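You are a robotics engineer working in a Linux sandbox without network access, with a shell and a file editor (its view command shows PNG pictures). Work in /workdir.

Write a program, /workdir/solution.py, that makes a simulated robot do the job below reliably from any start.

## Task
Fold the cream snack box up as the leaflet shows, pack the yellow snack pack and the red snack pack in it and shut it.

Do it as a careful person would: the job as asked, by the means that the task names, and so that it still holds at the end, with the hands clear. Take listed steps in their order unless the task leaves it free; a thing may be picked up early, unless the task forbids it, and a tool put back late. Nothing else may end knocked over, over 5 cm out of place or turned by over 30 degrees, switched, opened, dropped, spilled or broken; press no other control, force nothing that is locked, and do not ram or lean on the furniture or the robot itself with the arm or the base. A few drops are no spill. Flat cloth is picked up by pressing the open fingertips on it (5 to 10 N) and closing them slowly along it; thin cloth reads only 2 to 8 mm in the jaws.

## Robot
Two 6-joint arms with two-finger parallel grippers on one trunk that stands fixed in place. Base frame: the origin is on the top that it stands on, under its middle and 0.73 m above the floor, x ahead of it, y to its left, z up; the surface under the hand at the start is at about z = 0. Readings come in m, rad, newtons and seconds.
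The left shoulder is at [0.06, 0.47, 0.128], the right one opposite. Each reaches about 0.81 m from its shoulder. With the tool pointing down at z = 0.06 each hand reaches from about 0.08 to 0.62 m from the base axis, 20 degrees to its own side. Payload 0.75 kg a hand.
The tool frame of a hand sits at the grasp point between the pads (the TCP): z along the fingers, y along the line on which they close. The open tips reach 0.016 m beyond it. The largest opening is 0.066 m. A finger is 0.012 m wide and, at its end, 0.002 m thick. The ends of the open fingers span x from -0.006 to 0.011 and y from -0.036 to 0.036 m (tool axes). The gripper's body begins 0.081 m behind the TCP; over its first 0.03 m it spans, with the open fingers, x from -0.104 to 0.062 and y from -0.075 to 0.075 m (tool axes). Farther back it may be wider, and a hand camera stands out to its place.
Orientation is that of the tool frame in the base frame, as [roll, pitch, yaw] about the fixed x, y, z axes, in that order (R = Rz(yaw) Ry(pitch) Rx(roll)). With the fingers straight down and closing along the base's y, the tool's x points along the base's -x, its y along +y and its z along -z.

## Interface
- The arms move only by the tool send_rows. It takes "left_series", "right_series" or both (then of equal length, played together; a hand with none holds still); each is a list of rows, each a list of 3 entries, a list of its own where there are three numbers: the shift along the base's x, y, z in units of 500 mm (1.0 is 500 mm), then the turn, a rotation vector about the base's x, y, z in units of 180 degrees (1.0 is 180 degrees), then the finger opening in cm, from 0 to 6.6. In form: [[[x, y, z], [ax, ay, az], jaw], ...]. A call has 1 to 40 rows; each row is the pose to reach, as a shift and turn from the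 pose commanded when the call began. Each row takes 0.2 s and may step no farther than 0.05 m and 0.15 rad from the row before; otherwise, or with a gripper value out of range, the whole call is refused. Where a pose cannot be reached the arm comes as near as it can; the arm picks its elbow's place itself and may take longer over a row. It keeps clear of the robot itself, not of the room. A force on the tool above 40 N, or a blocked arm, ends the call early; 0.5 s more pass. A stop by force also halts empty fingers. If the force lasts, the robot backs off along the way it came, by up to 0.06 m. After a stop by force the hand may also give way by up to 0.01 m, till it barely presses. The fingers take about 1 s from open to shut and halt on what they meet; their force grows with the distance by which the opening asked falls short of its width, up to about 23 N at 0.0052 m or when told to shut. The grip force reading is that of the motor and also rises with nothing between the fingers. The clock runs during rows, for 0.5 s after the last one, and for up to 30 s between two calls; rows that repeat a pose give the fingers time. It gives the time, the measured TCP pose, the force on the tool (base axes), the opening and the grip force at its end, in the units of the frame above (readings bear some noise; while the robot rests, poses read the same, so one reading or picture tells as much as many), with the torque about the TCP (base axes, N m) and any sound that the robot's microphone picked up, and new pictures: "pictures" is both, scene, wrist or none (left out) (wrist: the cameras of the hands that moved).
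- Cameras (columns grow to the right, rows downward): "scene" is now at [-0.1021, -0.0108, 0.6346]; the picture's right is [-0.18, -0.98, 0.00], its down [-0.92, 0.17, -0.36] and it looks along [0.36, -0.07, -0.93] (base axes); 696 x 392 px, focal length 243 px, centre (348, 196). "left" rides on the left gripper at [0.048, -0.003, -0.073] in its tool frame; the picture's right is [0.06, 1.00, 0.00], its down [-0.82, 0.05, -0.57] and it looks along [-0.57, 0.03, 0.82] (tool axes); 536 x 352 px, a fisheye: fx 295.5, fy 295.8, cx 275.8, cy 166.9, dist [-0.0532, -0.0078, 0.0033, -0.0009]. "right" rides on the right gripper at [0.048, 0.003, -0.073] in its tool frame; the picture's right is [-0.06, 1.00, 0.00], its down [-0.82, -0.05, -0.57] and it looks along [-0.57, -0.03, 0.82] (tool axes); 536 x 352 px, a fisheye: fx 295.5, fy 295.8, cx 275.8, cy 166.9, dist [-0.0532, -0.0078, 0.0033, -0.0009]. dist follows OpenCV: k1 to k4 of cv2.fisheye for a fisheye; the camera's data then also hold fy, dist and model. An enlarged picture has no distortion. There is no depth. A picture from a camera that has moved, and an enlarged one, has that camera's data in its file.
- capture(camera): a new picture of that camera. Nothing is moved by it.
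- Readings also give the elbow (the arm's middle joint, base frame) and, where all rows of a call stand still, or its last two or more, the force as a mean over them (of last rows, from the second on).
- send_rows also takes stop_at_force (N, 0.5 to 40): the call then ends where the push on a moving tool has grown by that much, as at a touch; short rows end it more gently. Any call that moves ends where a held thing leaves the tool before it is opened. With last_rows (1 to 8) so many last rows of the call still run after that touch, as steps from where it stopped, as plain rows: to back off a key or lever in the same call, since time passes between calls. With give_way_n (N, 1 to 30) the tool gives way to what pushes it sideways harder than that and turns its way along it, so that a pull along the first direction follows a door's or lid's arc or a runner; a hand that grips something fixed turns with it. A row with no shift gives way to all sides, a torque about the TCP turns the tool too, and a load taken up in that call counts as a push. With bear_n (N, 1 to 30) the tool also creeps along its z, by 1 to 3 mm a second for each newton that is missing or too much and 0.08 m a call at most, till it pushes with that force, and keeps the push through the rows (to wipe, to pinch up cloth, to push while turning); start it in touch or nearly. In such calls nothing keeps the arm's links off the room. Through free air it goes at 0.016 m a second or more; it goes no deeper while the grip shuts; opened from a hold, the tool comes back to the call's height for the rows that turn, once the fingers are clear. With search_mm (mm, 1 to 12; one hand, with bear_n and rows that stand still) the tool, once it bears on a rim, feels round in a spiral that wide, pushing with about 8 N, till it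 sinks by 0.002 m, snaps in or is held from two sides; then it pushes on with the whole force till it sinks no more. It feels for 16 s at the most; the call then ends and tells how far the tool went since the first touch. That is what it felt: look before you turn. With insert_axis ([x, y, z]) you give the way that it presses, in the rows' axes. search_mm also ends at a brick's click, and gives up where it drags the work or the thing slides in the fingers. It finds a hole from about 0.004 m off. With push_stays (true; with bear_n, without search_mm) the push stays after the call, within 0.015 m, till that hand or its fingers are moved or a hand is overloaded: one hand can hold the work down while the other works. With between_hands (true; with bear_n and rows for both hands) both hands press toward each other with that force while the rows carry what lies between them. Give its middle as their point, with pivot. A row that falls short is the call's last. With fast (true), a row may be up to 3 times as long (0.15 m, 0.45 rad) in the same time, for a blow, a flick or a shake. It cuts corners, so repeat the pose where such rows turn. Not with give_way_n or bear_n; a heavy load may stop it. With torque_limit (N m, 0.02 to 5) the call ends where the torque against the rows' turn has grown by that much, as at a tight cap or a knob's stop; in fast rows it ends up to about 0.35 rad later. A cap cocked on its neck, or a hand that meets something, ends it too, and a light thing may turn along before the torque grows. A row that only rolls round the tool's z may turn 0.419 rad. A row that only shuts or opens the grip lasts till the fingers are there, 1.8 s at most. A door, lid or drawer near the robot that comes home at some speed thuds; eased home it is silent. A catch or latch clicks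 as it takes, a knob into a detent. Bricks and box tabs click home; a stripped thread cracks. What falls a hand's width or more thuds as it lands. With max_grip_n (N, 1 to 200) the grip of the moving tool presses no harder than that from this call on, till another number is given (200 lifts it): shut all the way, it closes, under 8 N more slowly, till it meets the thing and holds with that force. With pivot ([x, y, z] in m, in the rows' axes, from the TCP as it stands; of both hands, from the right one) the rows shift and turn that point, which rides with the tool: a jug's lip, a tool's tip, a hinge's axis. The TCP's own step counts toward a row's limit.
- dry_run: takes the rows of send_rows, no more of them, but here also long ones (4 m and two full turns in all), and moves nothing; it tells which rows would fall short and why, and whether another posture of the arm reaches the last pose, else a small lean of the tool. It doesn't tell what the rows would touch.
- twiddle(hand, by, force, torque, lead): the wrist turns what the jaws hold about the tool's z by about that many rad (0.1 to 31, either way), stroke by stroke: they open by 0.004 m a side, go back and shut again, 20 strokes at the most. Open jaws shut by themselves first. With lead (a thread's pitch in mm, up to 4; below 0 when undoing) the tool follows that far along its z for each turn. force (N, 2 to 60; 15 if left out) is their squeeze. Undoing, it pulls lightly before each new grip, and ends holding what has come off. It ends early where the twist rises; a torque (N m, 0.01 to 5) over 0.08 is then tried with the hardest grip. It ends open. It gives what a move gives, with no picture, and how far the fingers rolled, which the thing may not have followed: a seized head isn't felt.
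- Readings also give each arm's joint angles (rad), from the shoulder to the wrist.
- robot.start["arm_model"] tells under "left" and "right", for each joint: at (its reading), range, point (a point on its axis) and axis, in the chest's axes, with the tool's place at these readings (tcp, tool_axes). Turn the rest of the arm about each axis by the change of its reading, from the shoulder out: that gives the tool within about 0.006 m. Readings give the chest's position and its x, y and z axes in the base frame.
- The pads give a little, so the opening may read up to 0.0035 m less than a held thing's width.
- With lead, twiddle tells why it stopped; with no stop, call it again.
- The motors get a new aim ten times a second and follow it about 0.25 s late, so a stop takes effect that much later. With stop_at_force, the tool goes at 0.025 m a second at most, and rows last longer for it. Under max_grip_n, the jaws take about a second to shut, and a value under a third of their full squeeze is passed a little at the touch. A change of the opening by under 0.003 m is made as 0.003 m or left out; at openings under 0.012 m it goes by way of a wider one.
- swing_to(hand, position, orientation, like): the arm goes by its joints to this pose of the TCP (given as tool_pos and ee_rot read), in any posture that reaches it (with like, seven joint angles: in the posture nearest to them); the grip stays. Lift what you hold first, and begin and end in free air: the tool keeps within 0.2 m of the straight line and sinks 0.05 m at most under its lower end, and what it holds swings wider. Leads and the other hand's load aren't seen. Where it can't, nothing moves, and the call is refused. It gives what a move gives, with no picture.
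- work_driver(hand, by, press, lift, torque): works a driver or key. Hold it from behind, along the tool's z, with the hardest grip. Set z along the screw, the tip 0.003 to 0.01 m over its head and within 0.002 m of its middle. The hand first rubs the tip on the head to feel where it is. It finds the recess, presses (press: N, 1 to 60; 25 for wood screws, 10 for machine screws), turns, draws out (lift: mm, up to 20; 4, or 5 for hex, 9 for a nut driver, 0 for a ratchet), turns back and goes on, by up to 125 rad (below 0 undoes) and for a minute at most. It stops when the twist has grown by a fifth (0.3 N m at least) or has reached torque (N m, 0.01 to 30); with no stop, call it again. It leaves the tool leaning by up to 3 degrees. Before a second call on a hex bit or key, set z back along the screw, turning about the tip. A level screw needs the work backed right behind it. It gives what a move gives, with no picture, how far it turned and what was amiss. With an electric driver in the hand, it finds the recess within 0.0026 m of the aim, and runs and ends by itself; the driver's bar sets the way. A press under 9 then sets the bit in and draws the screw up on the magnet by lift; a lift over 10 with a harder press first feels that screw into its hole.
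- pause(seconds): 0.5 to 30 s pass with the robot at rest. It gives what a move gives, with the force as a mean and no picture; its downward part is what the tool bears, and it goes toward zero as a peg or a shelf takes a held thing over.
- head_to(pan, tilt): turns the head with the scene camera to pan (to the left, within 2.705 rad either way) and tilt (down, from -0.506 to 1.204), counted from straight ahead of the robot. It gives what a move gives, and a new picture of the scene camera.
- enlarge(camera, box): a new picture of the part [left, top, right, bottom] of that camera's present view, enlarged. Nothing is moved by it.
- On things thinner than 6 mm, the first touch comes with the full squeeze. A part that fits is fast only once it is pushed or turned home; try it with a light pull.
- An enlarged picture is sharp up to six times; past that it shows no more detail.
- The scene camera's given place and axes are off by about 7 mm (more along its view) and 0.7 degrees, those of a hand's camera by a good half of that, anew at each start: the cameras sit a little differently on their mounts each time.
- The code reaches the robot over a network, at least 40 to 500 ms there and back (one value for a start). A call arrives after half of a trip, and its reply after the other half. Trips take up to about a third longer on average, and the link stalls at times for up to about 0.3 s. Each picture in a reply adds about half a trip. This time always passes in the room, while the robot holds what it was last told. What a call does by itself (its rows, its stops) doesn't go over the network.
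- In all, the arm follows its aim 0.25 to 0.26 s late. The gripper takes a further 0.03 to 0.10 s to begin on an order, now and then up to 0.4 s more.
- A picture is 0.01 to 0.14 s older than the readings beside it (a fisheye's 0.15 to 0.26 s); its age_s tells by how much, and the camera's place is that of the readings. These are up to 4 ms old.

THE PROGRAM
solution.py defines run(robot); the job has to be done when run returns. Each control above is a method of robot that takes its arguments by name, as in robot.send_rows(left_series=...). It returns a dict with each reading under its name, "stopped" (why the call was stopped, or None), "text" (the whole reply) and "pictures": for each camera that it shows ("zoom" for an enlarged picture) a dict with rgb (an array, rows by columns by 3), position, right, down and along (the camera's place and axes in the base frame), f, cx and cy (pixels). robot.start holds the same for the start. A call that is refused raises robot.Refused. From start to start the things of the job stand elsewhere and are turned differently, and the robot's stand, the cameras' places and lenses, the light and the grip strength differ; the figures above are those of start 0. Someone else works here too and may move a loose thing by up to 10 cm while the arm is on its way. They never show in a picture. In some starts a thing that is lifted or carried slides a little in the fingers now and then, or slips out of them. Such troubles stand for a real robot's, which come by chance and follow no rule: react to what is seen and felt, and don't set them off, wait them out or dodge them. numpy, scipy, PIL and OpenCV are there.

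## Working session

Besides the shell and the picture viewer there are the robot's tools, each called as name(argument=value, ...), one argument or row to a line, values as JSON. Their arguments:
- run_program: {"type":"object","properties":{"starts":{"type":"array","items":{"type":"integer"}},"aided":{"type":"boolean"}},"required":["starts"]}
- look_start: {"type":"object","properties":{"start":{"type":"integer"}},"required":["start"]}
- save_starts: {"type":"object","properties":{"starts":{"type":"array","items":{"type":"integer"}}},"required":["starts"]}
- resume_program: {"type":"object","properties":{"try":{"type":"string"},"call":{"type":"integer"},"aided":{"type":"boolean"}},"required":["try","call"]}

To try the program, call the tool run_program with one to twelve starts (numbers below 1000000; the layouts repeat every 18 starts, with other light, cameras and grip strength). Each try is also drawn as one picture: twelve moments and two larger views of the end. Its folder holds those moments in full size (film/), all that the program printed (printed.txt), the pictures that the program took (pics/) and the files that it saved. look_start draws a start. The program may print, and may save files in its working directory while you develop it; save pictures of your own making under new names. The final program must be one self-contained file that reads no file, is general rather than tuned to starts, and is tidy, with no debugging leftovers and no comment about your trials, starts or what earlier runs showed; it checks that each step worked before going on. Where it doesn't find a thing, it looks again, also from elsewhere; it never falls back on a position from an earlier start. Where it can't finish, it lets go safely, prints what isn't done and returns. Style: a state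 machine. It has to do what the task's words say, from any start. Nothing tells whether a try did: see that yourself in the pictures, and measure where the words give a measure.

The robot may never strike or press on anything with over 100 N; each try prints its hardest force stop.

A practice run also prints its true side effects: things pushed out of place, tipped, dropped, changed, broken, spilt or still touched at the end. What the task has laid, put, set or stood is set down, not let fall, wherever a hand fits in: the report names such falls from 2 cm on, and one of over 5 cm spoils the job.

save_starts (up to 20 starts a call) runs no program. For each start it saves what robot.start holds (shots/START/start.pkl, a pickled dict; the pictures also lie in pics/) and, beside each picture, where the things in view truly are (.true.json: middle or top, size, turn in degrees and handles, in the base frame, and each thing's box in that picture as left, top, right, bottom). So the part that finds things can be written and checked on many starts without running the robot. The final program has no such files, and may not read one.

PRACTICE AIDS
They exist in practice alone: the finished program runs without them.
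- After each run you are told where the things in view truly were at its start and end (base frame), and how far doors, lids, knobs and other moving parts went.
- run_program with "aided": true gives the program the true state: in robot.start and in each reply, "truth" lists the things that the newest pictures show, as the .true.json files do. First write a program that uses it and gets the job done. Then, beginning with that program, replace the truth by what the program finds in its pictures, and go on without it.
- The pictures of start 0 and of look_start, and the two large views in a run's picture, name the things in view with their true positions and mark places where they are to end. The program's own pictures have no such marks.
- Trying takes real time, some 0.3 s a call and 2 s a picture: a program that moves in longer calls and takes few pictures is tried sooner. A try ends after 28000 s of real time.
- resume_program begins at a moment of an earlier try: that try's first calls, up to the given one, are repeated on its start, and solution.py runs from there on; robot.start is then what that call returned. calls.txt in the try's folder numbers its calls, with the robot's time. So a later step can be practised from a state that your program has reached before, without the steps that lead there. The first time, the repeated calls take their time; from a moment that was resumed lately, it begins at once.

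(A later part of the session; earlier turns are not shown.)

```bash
        self.roles = (Role([(None, keys, pokers, np.repeat([0, .1, .1], 12))], 0., LID),
                      Role(pinches, .01, ['floor', 'left side', 'right side', 'left front ear', 'right front ear'] + FRONT,
                           meets=[(0, 0), (1, 0), (2, 0)]),
                      Role([(None, [key._replace(p=key.p + Z * .004) for key in tucks[:5:2]], *astride(back, weight=.6))],
                           TUCK_WIDTH, LID[1:] + FRONT, meets=[(3, 0), (4, 0), (4, 2)]))

    def clear_behind(self, p):
        back = self.box.R @ Y
        return p + back * (((self.box.corners(family('lid')) - p) @ back).max() + .022)

    @staticmethod
    def tucking(standing):
        """The key, the opening of the jaws and their push at each stage, astride the flap's crease."""
        stages, now, across = [], min(standing.angles['lid flap'], 80), standing.R @ X
        for lid, flap, push in ((56, now, 0), (62, now + 4, 0), (68, 85, 3), (70, 106, 6), (81, 106, 6)):
            box = standing.bent(dict(zip(LID, (90, lid, flap))))
            low, top = box['lid flap'].at(0, .025, -CARD / 2), box['lid']
            out, inner = (low - top.at(0, 0, -CARD / 2)) @ top.axes[:, 1:]
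            out -= np.sqrt((TUCK_WIDTH - 1.5 * MM) ** 2 - inner ** 2)
            high = top.at(0, out, -CARD / 2)
            _, y, z = (high - low) @ box.R
            stages.append((Key((low + high) / 2, box, turn(across, np.degrees(np.arctan2(z, y)))), TUCK_WIDTH,
                           box['lid flap'].inner * push - Z * min(push, 1.5)))
        for lid, press in (82, 2), (89, 3):
            box, lean = standing.bent(dict(zip(LID, (90, lid, 90)))), turn(across, 10)
            stages.append((Key(box['lid'].at(0, out + .002, -CARD / 2) - lean @ box.R @ Y * .032, box, lean), WIDE, -Z * press))
        return stages

    def play(self, lead, pinch, tuck):
        pusher, holder, world, spot = lead.arm, pinch.arm, self.world, self.box.at(94 * SIDES[pinch.label], -38, 30)
        ways = [Way(behind_face(box['lid'], 0, .085, finger(lean @ lead.R)), lean @ lead.R, 0., box['lid'].inner * 3)
                for box, lean in zip(self.boxes, self.leans)]
        start = self.clear_behind(ways[0].p)
        self.hover(holder, spot, pinch.R, .03)
        self.hover(pusher, start, ways[0].R)
        world.confirm()
        holder.go(spot)
        holder.settle()
        holder.go(width=0.)
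        holder.go(force=-Z * 8)
        pusher.go(start)
        pusher.move(ways[:self.early], step=None)
        self.note('lowered', pusher)
        holder.move([Way(force=np.zeros(3)), Way(width=.02), Way(spot - pinch.R[:, 2] * .07)])
        pusher.move(ways[self.early - 1:], step=None)

        def stages():
            world.look(dict(zip(LID[:2], (90, 56))), wary=False)
            if np.linalg.norm(world.box.centre - self.box.centre) > .04 or world.box.bend(LID[:2]) < 125:
                raise Retry('the lid has not come down')
            return [Way(key.p, key.turn @ world.box.R @ self.box.R.T @ tuck.R, width, force) for key, width, force in self.tucking(world.box)]

        world.box = self.boxes[-1].bent({'lid': 47})
        first, second, *_ = stages()
        self.hover(holder, first.p, first.R, TUCK_WIDTH, .04)
        holder.move([first, second], step=.01)
        self.note('astride', holder)
        _, _, *rest = stages()
        back, behind = world.box.R @ Y, behind_face(world.box.bent({'back wall': 90})['back wall'], 0, .03, finger(pusher.R))
        pusher.move([Way(pusher.p + Z * .012, force=np.zeros(3)), Way(behind + back * .025 + Z * .06), Way(behind + back * .02), Way(behind)])
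        for i, way in enumerate(rest):
            self.rig.move({holder: [way], pusher: [Way(force=-back * max(way.force @ back - 1.5, 0))]}, step=.005)
            if i in (1, 2):
                pusher.settle()
                holder.settle()
            self.note('tuck', holder)
        pusher.go(pusher.p + back * .015)
        world.box = world.box.bent(self.expected)
        self.leave(pusher, holder)


class PressShut(Step):
    """Press down a lid whose flap is in."""

    expected = Shut.expected

    def __init__(self, world):
        super().__init__(world)
        self.spot = self.box.at(0, -58, 54)
        self.roles = Role([(None, [Key(self.spot + Z * .025, self.box)], POKERS[0], 6 * POKERS[1])], 0., LID),

    def play(self, lead):
        self.hover(lead.arm, self.spot, lead.R)
        self.world.confirm()
        lead.arm.move([Way(self.spot + Z * .035), Way(self.spot + Z * sole(finger(lead.R)), force=-Z * 4)], step=.006)
        self.leave(lead.arm)
E
cat > src/j_shift.py <<'E'


# ---------------------------------------------------------------- shifting the box to where the hands get at it

def latched(box):
    return box.angles['front wall'] > 82 and box.bend(FRONT) > 258


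class Drag(Step):
    """Slide the box with a fingertip on each of two panels that lie flat."""

    def __init__(self, world, goal):
        super().__init__(world)
        self.goal, boxes = goal, [self.box.toward(goal, t) for t in (0, .5, 1)]
        flat = [name for name in PANELS if self.box.corners([name])[:, 2].max() < 5 * MM]
        spots = [(x, y) for name, ys in (('inner wall', [-168]), ('floor', [-45, 45]), ('lid', [170, 230])) if name in flat
                 for y in ys for x in (-50, 50)]
        strokes = [(spot, [Key(box.at(*spot, 3), box) for box in boxes], *POKERS) for spot in spots]
        self.roles = [Role(strokes, 0., flat, meets=[(k, k) for k in range(len(boxes) + 1)])] * 2

    @staticmethod
    def jointly(lead, helper):
        return .1 * (150 / (np.hypot(*np.subtract(lead, helper)) + 1)) ** 2

    def play(self, *parts):
        for arm, spot, R in parts:
            self.hover(arm, self.box.at(*spot, 3), R)
        self.world.confirm()
        n, ways = int(max(np.linalg.norm(self.goal.at(*spot) - self.box.at(*spot)) for _, spot, _ in parts) / .008) + 3, {}
        for arm, spot, _ in parts:
            self.press(arm, self.box.at(*spot, 3), 7)
            shifts = [self.box.toward(self.goal, t).at(*spot) - self.box.at(*spot) for t in np.linspace(0, 1, n)]
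            ways[arm] = [Way(arm.p + b, force=arm.force + unit(b - a + Z * 1e-9) * 4) for a, b in zip(shifts, shifts[1:])]
        self.rig.move(ways, step=None)
        self.world.box = self.goal
        self.rig.move({arm: [Way(arm.pose()[0], force=-Z * 5), Way(force=np.zeros(3)), Way(arm.pose()[0] + Z * .01)] for arm in ways})
        self.leave(*ways)


class Carry(Step):
    """Slide the box by one of its walls."""

    def __init__(self, world, goal):
        super().__init__(world)
        self.goal, strokes = goal, []
        for name, along in itertools.product(('front wall', 'left side', 'right side'), (0, -.045, .045)):
            label = name, (along, .032, .0034 * (name == 'front wall'))
            tools, costs = astride(unit(-self.box[name].inner * [1, 1, 0]))
            strokes.append((label, self.keys(*label, 4), tools, costs + 2 * abs(along)))
        self.roles = Role(strokes, .02, ['floor', 'left side', 'right side', 'left front ear', 'right front ear'] + FRONT, COLOURS),

    def keys(self, name, grip, count):
        return [Key(box[name].at(*grip), box, box.R @ self.box.R.T) for box in (self.box.toward(self.goal, t) for t in np.linspace(0, 1, count))]

    def play(self, lead):
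        arm, (grip, *ways) = lead.arm, (Way(key.p, key.turn @ lead.R) for key in self.keys(*lead.label, 16))
        self.hover(arm, grip.p, grip.R, .03)
        self.world.confirm()
        arm.go(grip.p + Z * .025)
        arm.settle()
        arm.move([grip])
        arm.go(width=0.)
        if not .5 * MM < arm.opening() < 16 * MM:
            raise Retry('the wall is not between the fingers')
        arm.move(ways)
        arm.settle()
        arm.go(width=.024)
        self.world.box = self.goal
        self.leave(arm)


def box_gap(world, boxes, R, t):
    """The least gap round the box in these states, were it turned and shifted; flat card passes under the robot."""
    points = np.vstack([box.rim()[0][::4] for box in boxes])
    points = points[np.unique((points / .004).round(), axis=0, return_index=True)[1]]
    at = points @ np.swapaxes(R, -1, -2) + t[..., None, :]
    return np.minimum(distance(at, world.but(*world.packed())).min(-1), from_robot(at[..., points[:, 2] > 6 * MM, :]).min(-1, initial=1) - 4 * MM)


def site_cost(step, R, t):
    """What it costs to have the box there during the step: what is worked on has to lie on the table."""
    lead = step.roles[0]
    low = step.box.corners(['floor', *lead.touched])
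    at = low[low[:, 2] < .02] @ np.swapaxes(R, -1, -2) + t[..., None, :]
    return crowding(box_gap(step.world, lead.boxes, R, t), .02) + crowding(step.world.on_table(at).min(-1))


def shifts_for(step, cost):
    """Places at which the step would cost clearly less than this and to which the box can slide, best first."""
    world, box, (lead, *helpers) = step.world, step.box, step.roles
    floor = min(box_gap(world, [box], np.eye(3), np.zeros(3)), 8 * MM) - 2 * MM
    found = [(cost, None)]

    def weigh(candidates, count):
        turns = wrap(candidates[:, 2] - box.yaw)
        R = about(2, turns)
        t = candidates * [1, 1, 0] - R @ box.centre
        fixed = .35 + np.linalg.norm(candidates[:, :2] - box.centre[:2], axis=1) + .1 * np.abs(turns) + site_cost(step, R, t)
        open_ = np.flatnonzero(fixed < min(found)[0])
        ease = [[role.postures(arm, role.ways[::len(role.ways) // 70 + 1], R[open_], t[open_])[1].min(-1) for arm in world.rig.arms]
                for role in step.roles]
        estimate = fixed[open_] + np.min(ease[0] + .6 * sum(np.flip(helper, 0) for helper in ease[1:]), 0)
        for guess, i in sorted(zip(estimate, open_)):
            best, goal = min(found)[0], box.placed(*candidates[i])
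            if guess > best or count <= 0:
                break
            way = [box.toward(goal, part) for part in np.linspace(.1, 1, 8)]
            if box_gap(world, way, np.eye(3), np.zeros(3)) > floor:
                more, parts = step.cast(R[i], t[i], min(best + .25, cost) - fixed[i])
                found.extend([(fixed[i] + more, tuple(candidates[i]))] * bool(parts))
                count -= 1

    weigh(places(np.arange(.06, .31, .02), np.arange(-.3, .31, .02), box.yaw + np.radians(np.arange(-72, 73, 12))), 120)
    if min(found)[1]:
        weigh(around(np.array(min(found)[1]), .01, 1, .1), 14)
    return [(total, box.placed(*place)) for total, place in sorted(found) if place]
E
rm -f src/j_pack.py; sed -i 's/^    def in_box(self, point, margin):/    def packed(self):\n        return [colour for colour in COLOURS if colour in self.inside]\n\n&/' src/e_eyes.py
```

```text
(no output)
```

```bash
cd /workdir && wc -l src/*.py dev/hook.py && cat mk.sh lg.sh && cat src/a_geom.py
```

```text
  242 src/a_geom.py
  168 src/b_rig.py
  190 src/c_plan.py
  221 src/d_see.py
  270 src/e_eyes.py
  164 src/f_hands.py
  204 src/g_fold.py
   93 src/h_lid.py
  157 src/i_shut.py
  116 src/j_shift.py
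   68 dev/hook.py
 1893 total
#!/bin/bash
cd /workdir; cat src/[a-y]_*.py dev/hook.py dev/$1.py > solution.py
#!/bin/bash
cd /workdir; R=${R:-$(ls -d runs/* | sort -V | tail -1)}; sed -E 's/ +/ /g; s/\[ /[/g; s/ \]/]/g' $R/log.txt | cut -c1-${W:-200} | tail -${N:-70}; tail -${P:-6} $R/printed.txt | cut -c1-200
"""Fold the cream snack box, pack the two snack packs in it and shut it.

One hand holds the box down while the other bends each crease past its place, so that it
springs back to it. The head camera tells where the box is and how far each panel stands.
Lengths are in metres and angles in degrees, but for joints and poses (radians).
"""
import collections
import itertools
import re

import cv2
import numpy as np
from scipy.optimize import least_squares
from scipy.spatial.transform import Rotation

MM = 0.001
X, Y, Z = np.eye(3)


class Retry(Exception):
    """A step went otherwise than planned: let go, look again and start it anew."""


class GiveUp(Exception):
    """The job cannot be finished."""


# ---------------------------------------------------------------- geometry

def unit(v):
    v = np.asarray(v, float)
    return v / np.linalg.norm(v, axis=-1, keepdims=True)


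def turn(axis, degrees):
    return Rotation.from_rotvec(unit(axis) * np.radians(degrees)).as_matrix()


def about(i, angle):
    """Rotation matrices about base axis i for an array of angles (rad)."""
    angle = np.asarray(angle, float)
    R = np.zeros(angle.shape + (3, 3))
    j, k = (i + 1) % 3, (i + 2) % 3
    R[..., i, i] = 1
    R[..., j, j] = R[..., k, k] = np.cos(angle)
    R[..., k, j] = np.sin(angle)
    R[..., j, k] = -np.sin(angle)
    return R


def frame(z, y):
    z = unit(z)
    y = unit(y - z * (y @ z))
    return np.column_stack([np.cross(y, z), y, z])


def rotvec(R):
    return Rotation.from_matrix(R).as_rotvec()


def matrix(v):
    return Rotation.from_rotvec(v).as_matrix()


def apply(R, v):
    return np.einsum('...ij,...j->...i', R, v)


def wrap(angle):
    return (angle + np.pi) % (2 * np.pi) - np.pi


# ---------------------------------------------------------------- the box
# Card coordinates (mm) of the flat blank: x across, y towards the lid, z = 0 on the table.
# Each panel: parent, a point of its crease, its outward direction, its outline.

def half(points):
    return points + [(-x, y) for x, y in points[::-1]]


PANELS = {
    'floor': (None, (0, 0), (0, 1), half([(94, -86.6), (94, 86.6)])),
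    'front wall': ('floor', (0, -86.6), (0, -1), half([(94, -86.6), (95.4, -91.6), (95.4, -137.6)])),
    'wall top': ('front wall', (0, -137.6), (0, -1), half([(91.1, -137.6), (91.1, -144.4)])),
    'inner wall': ('wall top', (0, -144.4), (0, -1), half(
        [(91.1, -144.4), (88.2, -191.8), (70.5, -191.8), (68.5, -194.8), (35.5, -194.8), (33.5, -191.8)])),
    'back wall': ('floor', (0, 86.6), (0, 1), half([(94, 86.6), (94, 137.6)])),
    'lid': ('back wall', (0, 137.6), (0, 1), half([(89.5, 137.6), (89.5, 300.8)])),
    'lid flap': ('lid', (0, 300.8), (0, 1), half([(84.5, 300.8), (73, 343.3)])),
}
SIDES = {'left': -1, 'right': 1}
for _name, _s in SIDES.items():
    PANELS[f'{_name} side'] = ('floor', (94 * _s, 0), (_s, 0),
                               [(94 * _s, -83.3), (145 * _s, -83.3), (145 * _s, 83.3), (94 * _s, 83.3)])
    for _end, _e in (('front', -1), ('back', 1)):
        PANELS[f'{_name} {_end} ear'] = (f'{_name} side', (120 * _s, 83.3 * _e), (0, _e), [
            (x * _s, y * _e) for x, y in ((97, 83.3), (97, 141.7), (133, 141.7), (143, 122), (143, 83.3))])
    PANELS[f'{_name} lid wing'] = ('lid', (89.5 * _s, 219), (_s, 0), [(x * _s, y) for x, y in (
        (89.5, 144), (98, 145.5), (106, 150.5), (115, 159.5), (124, 173), (132.4, 191), (132.4, 278), (89.5, 294))])
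CREASES = list(PANELS)[1:]
FRONT = ['front wall', 'wall top', 'inner wall']
LID = ['back wall', 'lid', 'lid flap']
CARD = 3 * MM


def family(name):
    return [name] + [n for child in PANELS if PANELS[child][0] == name for n in family(child)]


class Panel:
    """A panel in space. Its axes: along the crease, away from it, and out of its inner face."""

    def __init__(self, name, R, t):
        _, point, outward, outline = PANELS[name]
        point, outward = np.r_[point, 1.5] * MM, np.r_[outward, 0.]
        axes = np.column_stack([np.cross(outward, Z), outward, Z])
        self.origin, self.axes = R @ point + t, R @ axes
        self.along, self.out, self.inner = self.axes.T
        self.outline = (np.array(outline) * MM - point[:2]) @ axes[:2, :2]
        self.low, self.high = self.outline.min(0), self.outline.max(0)

    def at(self, along, out, inner=0.):
        return self.origin + self.axes @ [along, out, inner]


class Box:
    """The box's place on the table and the angle of each crease; arrays stand for many boxes at once."""

    def __init__(self, x, y, yaw, angles=None):
        self.centre, self.yaw, self.R = np.stack([x, y, 0 * x], -1), yaw, about(2, yaw)
        self.angles = {name: 0. for name in CREASES} | (angles or {})
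        self._moves = {'floor': (self.R, self.centre)}

    @staticmethod
    def of(state):
        return Box(*state.T[:3], dict(zip(CREASES, state.T[3:])))

    def state(self):
        return np.r_[self.centre[:2], self.yaw, [self.angles[name] for name in CREASES]]

    def bent(self, angles):
        return Box(*self.centre[:2], self.yaw, self.angles | angles)

    def placed(self, x, y, yaw):
        return Box(x, y, yaw, self.angles)

    def toward(self, goal, t):
        """The box a part of the way to the goal's place."""
        return self.placed(*(self.centre + (goal.centre - self.centre) * t)[:2], self.yaw + wrap(goal.yaw - self.yaw) * t)

    def at(self, x, y, z=0.):
        """The point with these coordinates (mm) over the floor."""
        return self.centre + self.R @ [x, y, z] * MM

    def bend(self, names):
        return sum(self.angles[name] for name in names)

    def move(self, name):
        """Rotation and shift that take the panel from the flat blank to its place."""
        if name not in self._moves:
            parent, point, outward, _ = PANELS[name]
            R, t = self.move(parent)
            point = np.r_[point, 1.5] * MM
            Q = about(0, np.radians(self.angles[name]) * outward[1]) if outward[1] \
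                else about(1, -np.radians(self.angles[name]) * outward[0])
            self._moves[name] = R @ Q, t + apply(R, point - Q @ point)
        return self._moves[name]

    def moves(self):
        rotations, shifts = zip(*map(self.move, PANELS))
        return np.stack(rotations, -3), np.stack(shifts, -2)

    def __getitem__(self, name):
        return Panel(name, *self.move(name))

    def solids(self, names=PANELS):
        panels = [self[name] for name in names]
        return [(p.at(*(p.low + p.high) / 2), p.axes, np.r_[p.high - p.low, CARD] / 2) for p in panels]

    def corners(self, names=PANELS):
        panels = [self[name] for name in names]
        return np.vstack([p.origin + p.outline @ p.axes[:, :2].T for p in panels])

    def rim(self):
        """Points along all edges of the card, the ways out of the card there, and its inner normals."""
        R, t = self.moves()
        R, t = R[..., RIM_PANEL, :, :], t[..., RIM_PANEL, :]
        return apply(R, RIM_AT) + t, apply(R, RIM_OUT), R[..., 2]


def rim_points(spacing=6):
    """Rows of panel index, whether on its crease, point and outward direction, round each panel."""
    for i, (name, (parent, point, outward, outline)) in enumerate(PANELS.items()):
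        corners = np.array(outline, float)
        children = [(at, out) for above, at, out, _ in PANELS.values() if above == name]
        for a, b in zip(corners, np.roll(corners, -1, 0)):
            middle, n = (a + b) / 2, int(np.linalg.norm(b - a) / spacing + .3)
            out = unit([b[1] - a[1], a[0] - b[0], 0]) * np.sign(cv2.contourArea(np.float32(corners), True))
            if parent and all(abs((middle - at) @ way) > .1 for at, way in children):
                crease = abs((middle - point) @ outward) < .1
                n //= 1 + crease
                yield from ((i, crease, np.r_[a + (b - a) * (k + .5) / n, 1.5] * MM, out) for k in range(n))


RIM_PANEL, RIM_CREASE, RIM_AT, RIM_OUT = map(np.array, zip(*rim_points()))


# ---------------------------------------------------------------- arm kinematics
# The pose of a hand is that of the point between its fingertips.

SHOULDER = {'left': np.array([.06, .47, .128]), 'right': np.array([.06, -.47, .128])}
UPPER_ARM, FOREARM, HAND, TIP = np.array([.05955, 0, .3]), .3, .216, .016


def links(side, q):
    """Elbow, wrist, fingertip point and tool axes for joint angles q (..., 6)."""
    R = about(2, q[..., 0]) @ about(1, q[..., 1])
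    elbow = SHOULDER[side] + R @ UPPER_ARM
    R = R @ about(1, q[..., 2])
    wrist = elbow + R[..., 2] * FOREARM
    R = R @ about(2, q[..., 3]) @ about(1, q[..., 4]) @ about(2, q[..., 5])
    return elbow, wrist, wrist + R[..., 2] * HAND, R


def solve(side, p, R):
    """Joint angles, elbow up, for these poses; out of reach, the arm comes out straight."""
    w = p - R[..., 2] * HAND - SHOULDER[side]
    length, bend = np.linalg.norm(UPPER_ARM), np.arctan2(UPPER_ARM[0], UPPER_ARM[2])
    e = np.arccos(np.clip(((w * w).sum(-1) - length ** 2 - FOREARM ** 2) / (2 * length * FOREARM), -1, 1))
    waist = np.arctan2(w[..., 1], w[..., 0])
    shoulder = (np.arctan2(np.hypot(w[..., 0], w[..., 1]), w[..., 2]) - bend
                - np.arctan2(FOREARM * np.sin(e), length + FOREARM * np.cos(e)))
    c, s, pitch = np.cos(waist)[..., None], np.sin(waist)[..., None], (shoulder + e + bend)[..., None]
    ahead, side = c * R[..., 0, :] + s * R[..., 1, :], c * R[..., 1, :] - s * R[..., 0, :]
    under, along = np.cos(pitch) * ahead - np.sin(pitch) * R[..., 2, :], np.sin(pitch) * ahead + np.cos(pitch) * R[..., 2, :]
    return np.stack([waist, shoulder, e + bend, np.arctan2(side[..., 2], under[..., 2]),
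                     np.arccos(np.clip(along[..., 2], -1, 1)), np.arctan2(along[..., 1], -along[..., 0])], -1)


def jacobian(side, q):
    *_, p, R = links(side, q + np.vstack([np.zeros(6), np.eye(6) * 1e-5]))
    return np.vstack([(p[1:] - p[0]).T, rotvec(R[1:] @ R[0].T).T]) / 1e-5
```

```bash
cd /workdir && cat src/b_rig.py src/c_plan.py
```

```text
# ---------------------------------------------------------------- moving the arms

JOINT_STIFFNESS = np.array([110, 265, 227, 75, 120, 30.])
OPEN = .066


class Way:
    """A pose of a hand, its opening, and the force that it is to push with there."""

    def __init__(self, p=None, R=None, width=None, force=None):
        self.p, self.R, self.width, self.force = p, R, width, force


class Arm:
    """One arm, driven in true coordinates: offsets, sag, friction and spring are fed forward."""

    def __init__(self, rig, side):
        self.rig, self.side = rig, side
        self.offset, self.shift, self.mount = np.zeros(6), np.zeros(3), np.zeros(6)
        self.width = self.opening()
        self.forget()

    def reading(self):
        r = self.rig.reply
        R = Rotation.from_euler('xyz', r[self.side + '_ee_rot']).as_matrix()
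        return np.array(r[self.side + '_tool_pos']), R

    def joints(self):
        p, R = self.reading()
        return solve(self.side, p + R[:, 2] * TIP, R)

    def pose_at(self, q):
        *_, p, R = links(self.side, q + self.offset)
        return p + self.shift, R

    def joints_for(self, p, R):
        return solve(self.side, p - self.shift, R) - self.offset

    def pose(self):
        return self.pose_at(self.joints())

    def opening(self):
        return self.rig.reply[self.side + '_grip_width']

    def felt(self):
        return np.array(self.rig.reply[self.side + '_ft_force'])

    def droop(self, q):
        """By how much the joints sag under the arm's weight, and by how much friction holds them back."""
        elbow, wrist, tip, _ = links(self.side, q)
        elbow, wrist, tip = (np.array([elbow, wrist, tip]) - SHOULDER[self.side]) @ [np.cos(q[0]), np.sin(q[0]), 0]
        return np.radians([[0, 2.55 * wrist, .25 + 1.15 * (tip - elbow), 0, 1.2 * (tip - wrist), 0],
                           [.2, max(.2, 1.55 * wrist - .05), .46, .19, .17, .32]])

    def aim(self, q):
        *_, p, R = links(self.side, q)
        return p - R[:, 2] * TIP, R

    def halted(self):
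        """After a stop the robot aims at the pose that it then measured; the arm has sagged since."""
        q = self.joints()
        sag, friction = self.droop(q)
        self.sent = self.aim(q - np.sign(sag) * np.maximum(np.abs(sag) - friction, 0))

    def forget(self):
        self.halted()
        self.p, self.R = self.pose()
        self.force, self.bias, self.heading = np.zeros(3), np.zeros(6), np.zeros(6)

    def command(self, q, force):
        sag, friction = self.droop(q)
        spring = jacobian(self.side, q)[:3].T @ force / JOINT_STIFFNESS
        return self.aim(q - sag + friction * self.heading + spring + self.bias)

    def rows(self, ways, step):
        rows, last = [], self.joints_for(self.p, self.R)
        for way in ways:
            p, R, width, force = (old if new is None else new for old, new in zip(
                (self.p, self.R, self.width, self.force), (way.p, way.R, way.width, way.force)))
            rotation = rotvec(R @ self.R.T)
            n = 1 if step is None else int(max(np.linalg.norm(p - self.p) / step, np.linalg.norm(rotation) / .1,
                                               np.linalg.norm(force - self.force) / 8) - 1e-6) + 1
            for t in np.arange(1, n + 1) / n:
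                q = self.joints_for(self.p + (p - self.p) * t, matrix(rotation * t) @ self.R)
                self.heading = np.clip(self.heading + (q - last) / np.radians(.15), -1, 1)
                rows.append((*self.command(q, self.force + (force - self.force) * t),
                             self.width + (width - self.width) * t if width else 0.))
                last = q
            self.p, self.R, self.width, self.force = p, R, width, force
        return rows

    def move(self, ways, **options):
        return self.rig.move({self: ways}, **options)

    def go(self, p=None, R=None, width=None, force=None, **options):
        return self.move([Way(p, R, width, force)], **options)

    def settle(self, tolerance=1.5 * MM, tries=3):
        """Take out what the joints still lack of the commanded pose."""
        for _ in range(tries):
            if np.linalg.norm(self.pose()[0] - self.p) < tolerance:
                break
            error = self.joints_for(self.p, self.R) - self.joints()
            off = np.abs(error) > np.radians(.08)
            self.bias = np.clip(self.bias + .7 * error * off, -.05, .05)
            self.heading = np.where(off, np.sign(error), self.heading)
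            self.go()


class Rig:
    """The robot: both arms and the latest readings."""

    def __init__(self, robot):
        self.robot, self.reply, self.clicks = robot, robot.start, 0
        self.left, self.right = self.arms = Arm(self, 'left'), Arm(self, 'right')

    def other(self, arm):
        return self.right if arm is self.left else self.left

    def call(self, name, **arguments):
        reply = getattr(self.robot, name)(**arguments)
        if 'left_tool_pos' in reply:
            self.reply = reply
        self.clicks += 'click' in reply['text']
        return reply

    def move(self, ways, step=.02, carrying=False, **options):
        """Play ways of one arm or both; with step None, row for row as they are given.

        Card that leaves the fingers stops the robot too; that counts only while `carrying`.
        """
        planned = {arm: arm.rows(path, step) for arm, path in ways.items()}
        goals = [{arm: path[min(i, len(path) - 1)] for arm, path in planned.items()}
                 for i in range(max(map(len, planned.values())))]
        for _ in range(len(goals) + 20):
            rows = self.short_steps(goals)
            batch, goals = rows[:20], rows[20:]
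            reply = self.call('send_rows', **options, **{arm.side + '_series': [
                [((p - arm.sent[0]) / .5).tolist(), (rotvec(R @ arm.sent[1].T) / np.pi).tolist(),
                 float(np.clip(width * 100, 0, 6.6))] for p, R, width in (row[arm] for row in batch)] for arm in ways})
            stop = reply['stopped'] or ('a pose was out of reach' if 'out of reach' in reply['text'] else '')
            for arm in ways:
                arm.sent = batch[-1][arm][:2]
                if stop:
                    arm.halted()
            if 'left the tool' in stop and not carrying:
                row = re.search(r'row (\d+)', stop)
                goals = batch[min(int(row[1]) if row else 0, len(batch) - 1):] + goals
            elif stop:
                break
            elif not goals:
                return reply
        for arm in ways:
            arm.forget()
        raise Retry(stop)

    @staticmethod
    def short_steps(goals):
        rows, last = [], {arm: arm.sent for arm in goals[0]}
        for goal in goals:
            change = {arm: (p - last[arm][0], rotvec(R @ last[arm][1].T)) for arm, (p, R, _) in goal.items()}
            n = int(max(max(np.linalg.norm(s) / .048, np.linalg.norm(r) / .145) for s, r in change.values())) + 1
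            rows += [{arm: (last[arm][0] + shift * t, matrix(rotation * t) @ last[arm][1], goal[arm][2])
                      for arm, (shift, rotation) in change.items()} for t in np.arange(1, n + 1) / n]
            last = goal
        return rows


# ---------------------------------------------------------------- keeping clear
# Arms are rows of spheres; everything else is a solid: (centre, axes, half sizes).

FINGER = np.array([(5, 15, 9), (9, 32, 14), (14, 52, 19), (16, 75, 22)]) * MM
BODY = np.array([(0, y, -104, 22) for y in (-56, -28, 0, 28, 56)] + [
    (46, 0, -92, 22), (35, 0, -122, 20), (-82, 0, -138, 30), (-45, 0, -130, 25),
    (0, 0, -135, 36), (0, 0, -172, 36), (0, 0, -210, 38)]) * MM
FOREARM_AT, UPPER_AT = np.linspace(.13, 1, 7)[:, None], np.array([[.5], [.75]])
RADII = np.r_[np.repeat(FINGER[:, 2], 2), BODY[:, 3], [.035] * len(FOREARM_AT), [.05] * len(UPPER_AT)]
ENDS, FINGERS, WHOLE_HAND = 6, 2 * len(FINGER), 2 * len(FINGER) + len(BODY)
HOVER = .07

POSTS = [(0, 0, .053, .06)] + [(x, y, .102, .025) for x, y, _ in SHOULDER.values()]
ROBOT = [(Z * .1, np.eye(3), np.array([.03, .03, .1])), (np.array([-.05, 0, .37]), turn(Y, -11.5), np.array([.016, .016, .26]))] + [
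    (np.array([x + ahead, y, z]), np.eye(3), np.array(size)) for x, y, _ in SHOULDER.values()
    for ahead, z, size in ((0, .06, (.062, .062, .1)), (-.14, .02, (.07, .055, .06)))]


def hand_spheres(p, R, width):
    local = np.vstack([[(0, s * (width / 2 + y), -d) for y, d, _ in FINGER for s in (1, -1)], BODY[:, :3]])
    return p[..., None, :] + local @ np.swapaxes(R, -1, -2)


def spheres(side, q, width):
    elbow, wrist, tip, R = links(side, q)
    elbow, wrist = elbow[..., None, :], wrist[..., None, :]
    return np.concatenate([hand_spheres(tip, R, width), wrist + (elbow - wrist) * FOREARM_AT,
                           SHOULDER[side] + (elbow - SHOULDER[side]) * UPPER_AT], -2)


def outside(*excess):
    """The distance from a body, given by how much its size is exceeded along each axis; below zero inside."""
    return np.sqrt(sum(np.maximum(d, 0) ** 2 for d in excess)) + np.minimum(np.maximum.reduce(excess), 0)


def distance(points, solids):
    """From each point to the nearest solid."""
    flat, nearest = points.reshape(-1, 3).T, np.full(points.shape[:-1], 1.).ravel()
    for centre, axes, size in solids:
        nearest = np.minimum(nearest, outside(*np.abs(axes.T @ flat - (centre @ axes)[:, None]) - size[:, None]))
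    return nearest.reshape(points.shape[:-1])


def from_robot(points):
    x, y, z = np.moveaxis(points, -1, 0)
    return np.minimum.reduce([distance(points, ROBOT)] + [outside(np.hypot(x - a, y - b) - radius, z - top) for a, b, radius, top in POSTS])


def room(points, solids, skip=0):
    """The least gap between the spheres of an arm, but for the first few, and the solids."""
    return (distance(points[..., skip:, :], solids) - RADII[skip:points.shape[-2]]).min(-1)


def headroom(points):
    """The least gap between an arm and the table, but for the ends of the fingers."""
    return (points[..., ENDS:, 2] - RADII[ENDS:points.shape[-2]]).min(-1) + 3 * MM


def fixed_room(points, solids):
    """The least gap to the robot's own body and to the things that are to stay put."""
    return np.minimum((from_robot(points[..., :-len(UPPER_AT), :]) - RADII[:-len(UPPER_AT)]).min(-1), room(points, solids))


def between(a, b):
    """The least gap between two arms or hands."""
    squares = (a * a).sum(-1)[..., None] + (b * b).sum(-1)[..., None, :] - 2 * a @ np.swapaxes(b, -1, -2)
    radii = RADII[:a.shape[-2]].astype(a.dtype)
    return (np.sqrt(np.abs(squares)) - (radii[:, None] + radii)).min((-1, -2))


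def strain(q):
    """How awkward a posture is: 0 at ease, 1 and more near a limit or with the arm straight."""
    q = np.moveaxis(q, -1, 0)
    return np.maximum.reduce([0 * q[0], (q[1] - .95) / .2, (.85 - q[2]) / .4, (q[2] - 2.5) / .4, (np.abs(q[3]) - 1.3) / .9,
                              (.6 - q[4]) / .35, (q[4] - 1.9) / .22, (np.abs(q[5]) - 2.2) / .65])


def crowding(gap, ample=.025):
    """The cost of a gap: nothing where it is ample, 1 at a fifth of that, and steeply more below."""
    return (np.maximum(ample - gap, 0) / (.8 * ample)) ** 3


# ---------------------------------------------------------------- who does what, and where

def leaning():
    """Orientations of a hand that is used as a plain poker, and their costs."""
    ways = np.array([(tilt, azimuth, roll) for tilt in (0, 18, 34, 48) for azimuth in (range(0, 360, 30) if tilt else [0])
                     for roll in range(0, 360, 60)])
    return np.array([turn(turn(Z, azimuth) @ X, tilt) @ turn(Z, roll) @ frame(-Z, Y) for tilt, azimuth, roll in ways]), .15 * (ways[:, 0] / 45) ** 2


POKERS = leaning()


def astride(outward, leans=(0,), best=0, tilts=(-44, -32, -18, 0, 18, 32, 44), weight=.2):
    """Orientations with the jaws across a crease, tilted along it and leaning outward from it, and their costs."""
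    ways, crease = np.array(list(itertools.product((1, -1), tilts, leans))), np.cross(outward, Z)
    tools = [turn(crease, -lean) @ turn(outward, tilt) @ frame(-Z, outward * flip) for flip, tilt, lean in ways]
    return np.array(tools), weight * (ways[:, 1] / 45) ** 2 + .01 * np.abs(ways[:, 2] - best)


Key = collections.namedtuple('Key', 'p box turn', defaults=[np.eye(3)])
Part = collections.namedtuple('Part', 'arm label R')


class Role:
    """The ways in which a hand could do its part of a step, and what they cost wherever the box stands.

    A stroke is (label, keys, orientations, their costs). A key is a point that the hand passes, the box as it
    then is, and by what the hand has turned. The fingers may touch the `touched` panels and the `handled` things.
    A helper `meets` the leading hand at pairs of keys; if none are given, it stays at its first key.
    """

    def __init__(self, strokes, width, touched, handled=(), meets=None):
        self.width, self.touched, self.handled, self.meets, self.gaps = width, touched, handled, meets, {}
        self.labels, self.boxes = [stroke[0] for stroke in strokes], [key.box for key in strokes[0][1]]
        self.stroke = np.concatenate([np.full(len(stroke[2]), i) for i, stroke in enumerate(strokes)])
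        self.plain = np.concatenate([stroke[2] for stroke in strokes])
        points = np.array([[key.p for key in keys] + [keys[0].p + HOVER * Z] for _, keys, _, _ in strokes])
        turns = np.array([[key.turn for key in keys + keys[:1]] for _, keys, _, _ in strokes])
        self.points, self.tools = points.swapaxes(0, 1)[:, self.stroke], turns.swapaxes(0, 1)[:, self.stroke] @ self.plain
        self.hands = np.float32(hand_spheres(self.points, self.tools, width))
        self.solids = [(box.solids([name for name in PANELS if name not in touched]), box.solids(touched)) for box in self.boxes]
        gap = np.min([np.minimum(room(hand, rest) + 3 * MM, room(hand, handles, FINGERS))
                      for hand, (rest, handles) in zip(self.hands, self.solids)], 0)
        self.cost = np.concatenate([stroke[3] for stroke in strokes]) + crowding(gap, .015) + crowding(headroom(self.hands).min(0), .018)
        self.ways = np.flatnonzero(self.cost < self.cost.min() + 3)

    def postures(self, arm, ways, R, t):
        """The joint angles at the keys, and the cost so far, were the box turned and shifted like this."""
        R, t = R[..., None, None, :, :], t[..., None, None, :]
        q = solve(arm.side, apply(R, self.points[:, ways]) + t, R @ self.tools[:, ways])
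        return q, self.cost[ways] + 2 * strain(q).max(-2) ** 3

    def price(self, arm, ways, R, t, world):
        """The whole cost of each of these ways, and the arm's spheres at the keys."""
        q, cost = self.postures(arm, ways, R, t)
        at = spheres(arm.side, q, self.width)
        limbs = np.min([room((points - t) @ R, rest + handles, WHOLE_HAND) for points, (rest, handles) in zip(at, self.solids)], 0)
        return cost + crowding(np.minimum(fixed_room(at, world.but(*self.handled)).min(0), limbs)), at

    def meetings(self, lead):
        return self.meets or [(key, 0) for key in range(len(lead.points))]

    def clash(self, lead, way):
        """What each of this helper's ways costs beside one way of the leading hand."""
        if way not in self.gaps:
            self.gaps[way] = np.min([between(self.hands[k, self.ways], lead.hands[i, way]) for i, k in self.meetings(lead)], 0)
        return crowding(self.gaps[way], .035)


def cast(world, roles, R=np.eye(3), t=np.zeros(3), bound=np.inf, jointly=lambda lead, helper: 0.):
    """Give the leading role to one arm and the helpers' to the other; returns the cost and their parts."""
    (lead, *helpers), best = roles, (bound, None)
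    for arm in world.rig.arms:
        other = world.rig.other(arm)
        ways = cheapest(lead, lead.ways, lead.postures(arm, lead.ways, R, t)[1], 120, best[0])
        if not len(ways):
            continue
        costs, at = lead.price(arm, ways, R, t, world)
        rough = [helper.postures(other, helper.ways, R, t)[1] for helper in helpers if costs.min() < best[0]]
        for i in cheapest(lead, ways, costs, 18, best[0], True):
            cost, parts = costs[i], [Part(arm, lead.labels[lead.stroke[ways[i]]], lead.plain[ways[i]])]
            for helper, estimate in zip(helpers, rough):
                if cost >= best[0]:
                    break
                extra = np.array([jointly(parts[0].label, label) for label in helper.labels])[helper.stroke]
                picks = cheapest(helper, helper.ways, estimate + helper.clash(lead, ways[i]) + extra[helper.ways], 45, best[0] - cost)
                if not len(picks):
                    cost = np.inf
                    break
                more, there = helper.price(other, picks, R, t, world)
                more += extra[picks] + crowding(np.min([between(there[k], at[j, i]) for j, k in helper.meetings(lead)], 0), .035)
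                pick = picks[np.argmin(more)]
                cost, parts = cost + more.min(), parts + [Part(other, helper.labels[helper.stroke[pick]], helper.plain[pick])]
            if cost < best[0]:
                best = cost, parts
    return best


def cheapest(role, ways, costs, count, bound, indices=False):
    """About so many of these ways, cheapest first, with a fair share for each stroke."""
    order = np.argsort(costs)
    order = order[costs[order] < bound]
    strokes = role.stroke[ways[order]]
    rank = (np.cumsum(strokes[:, None] == np.arange(len(role.labels)), 0))[np.arange(len(order)), strokes]
    order = order[np.sort(np.argsort(rank, kind='stable')[:count])]
    return order if indices else ways[order]
```

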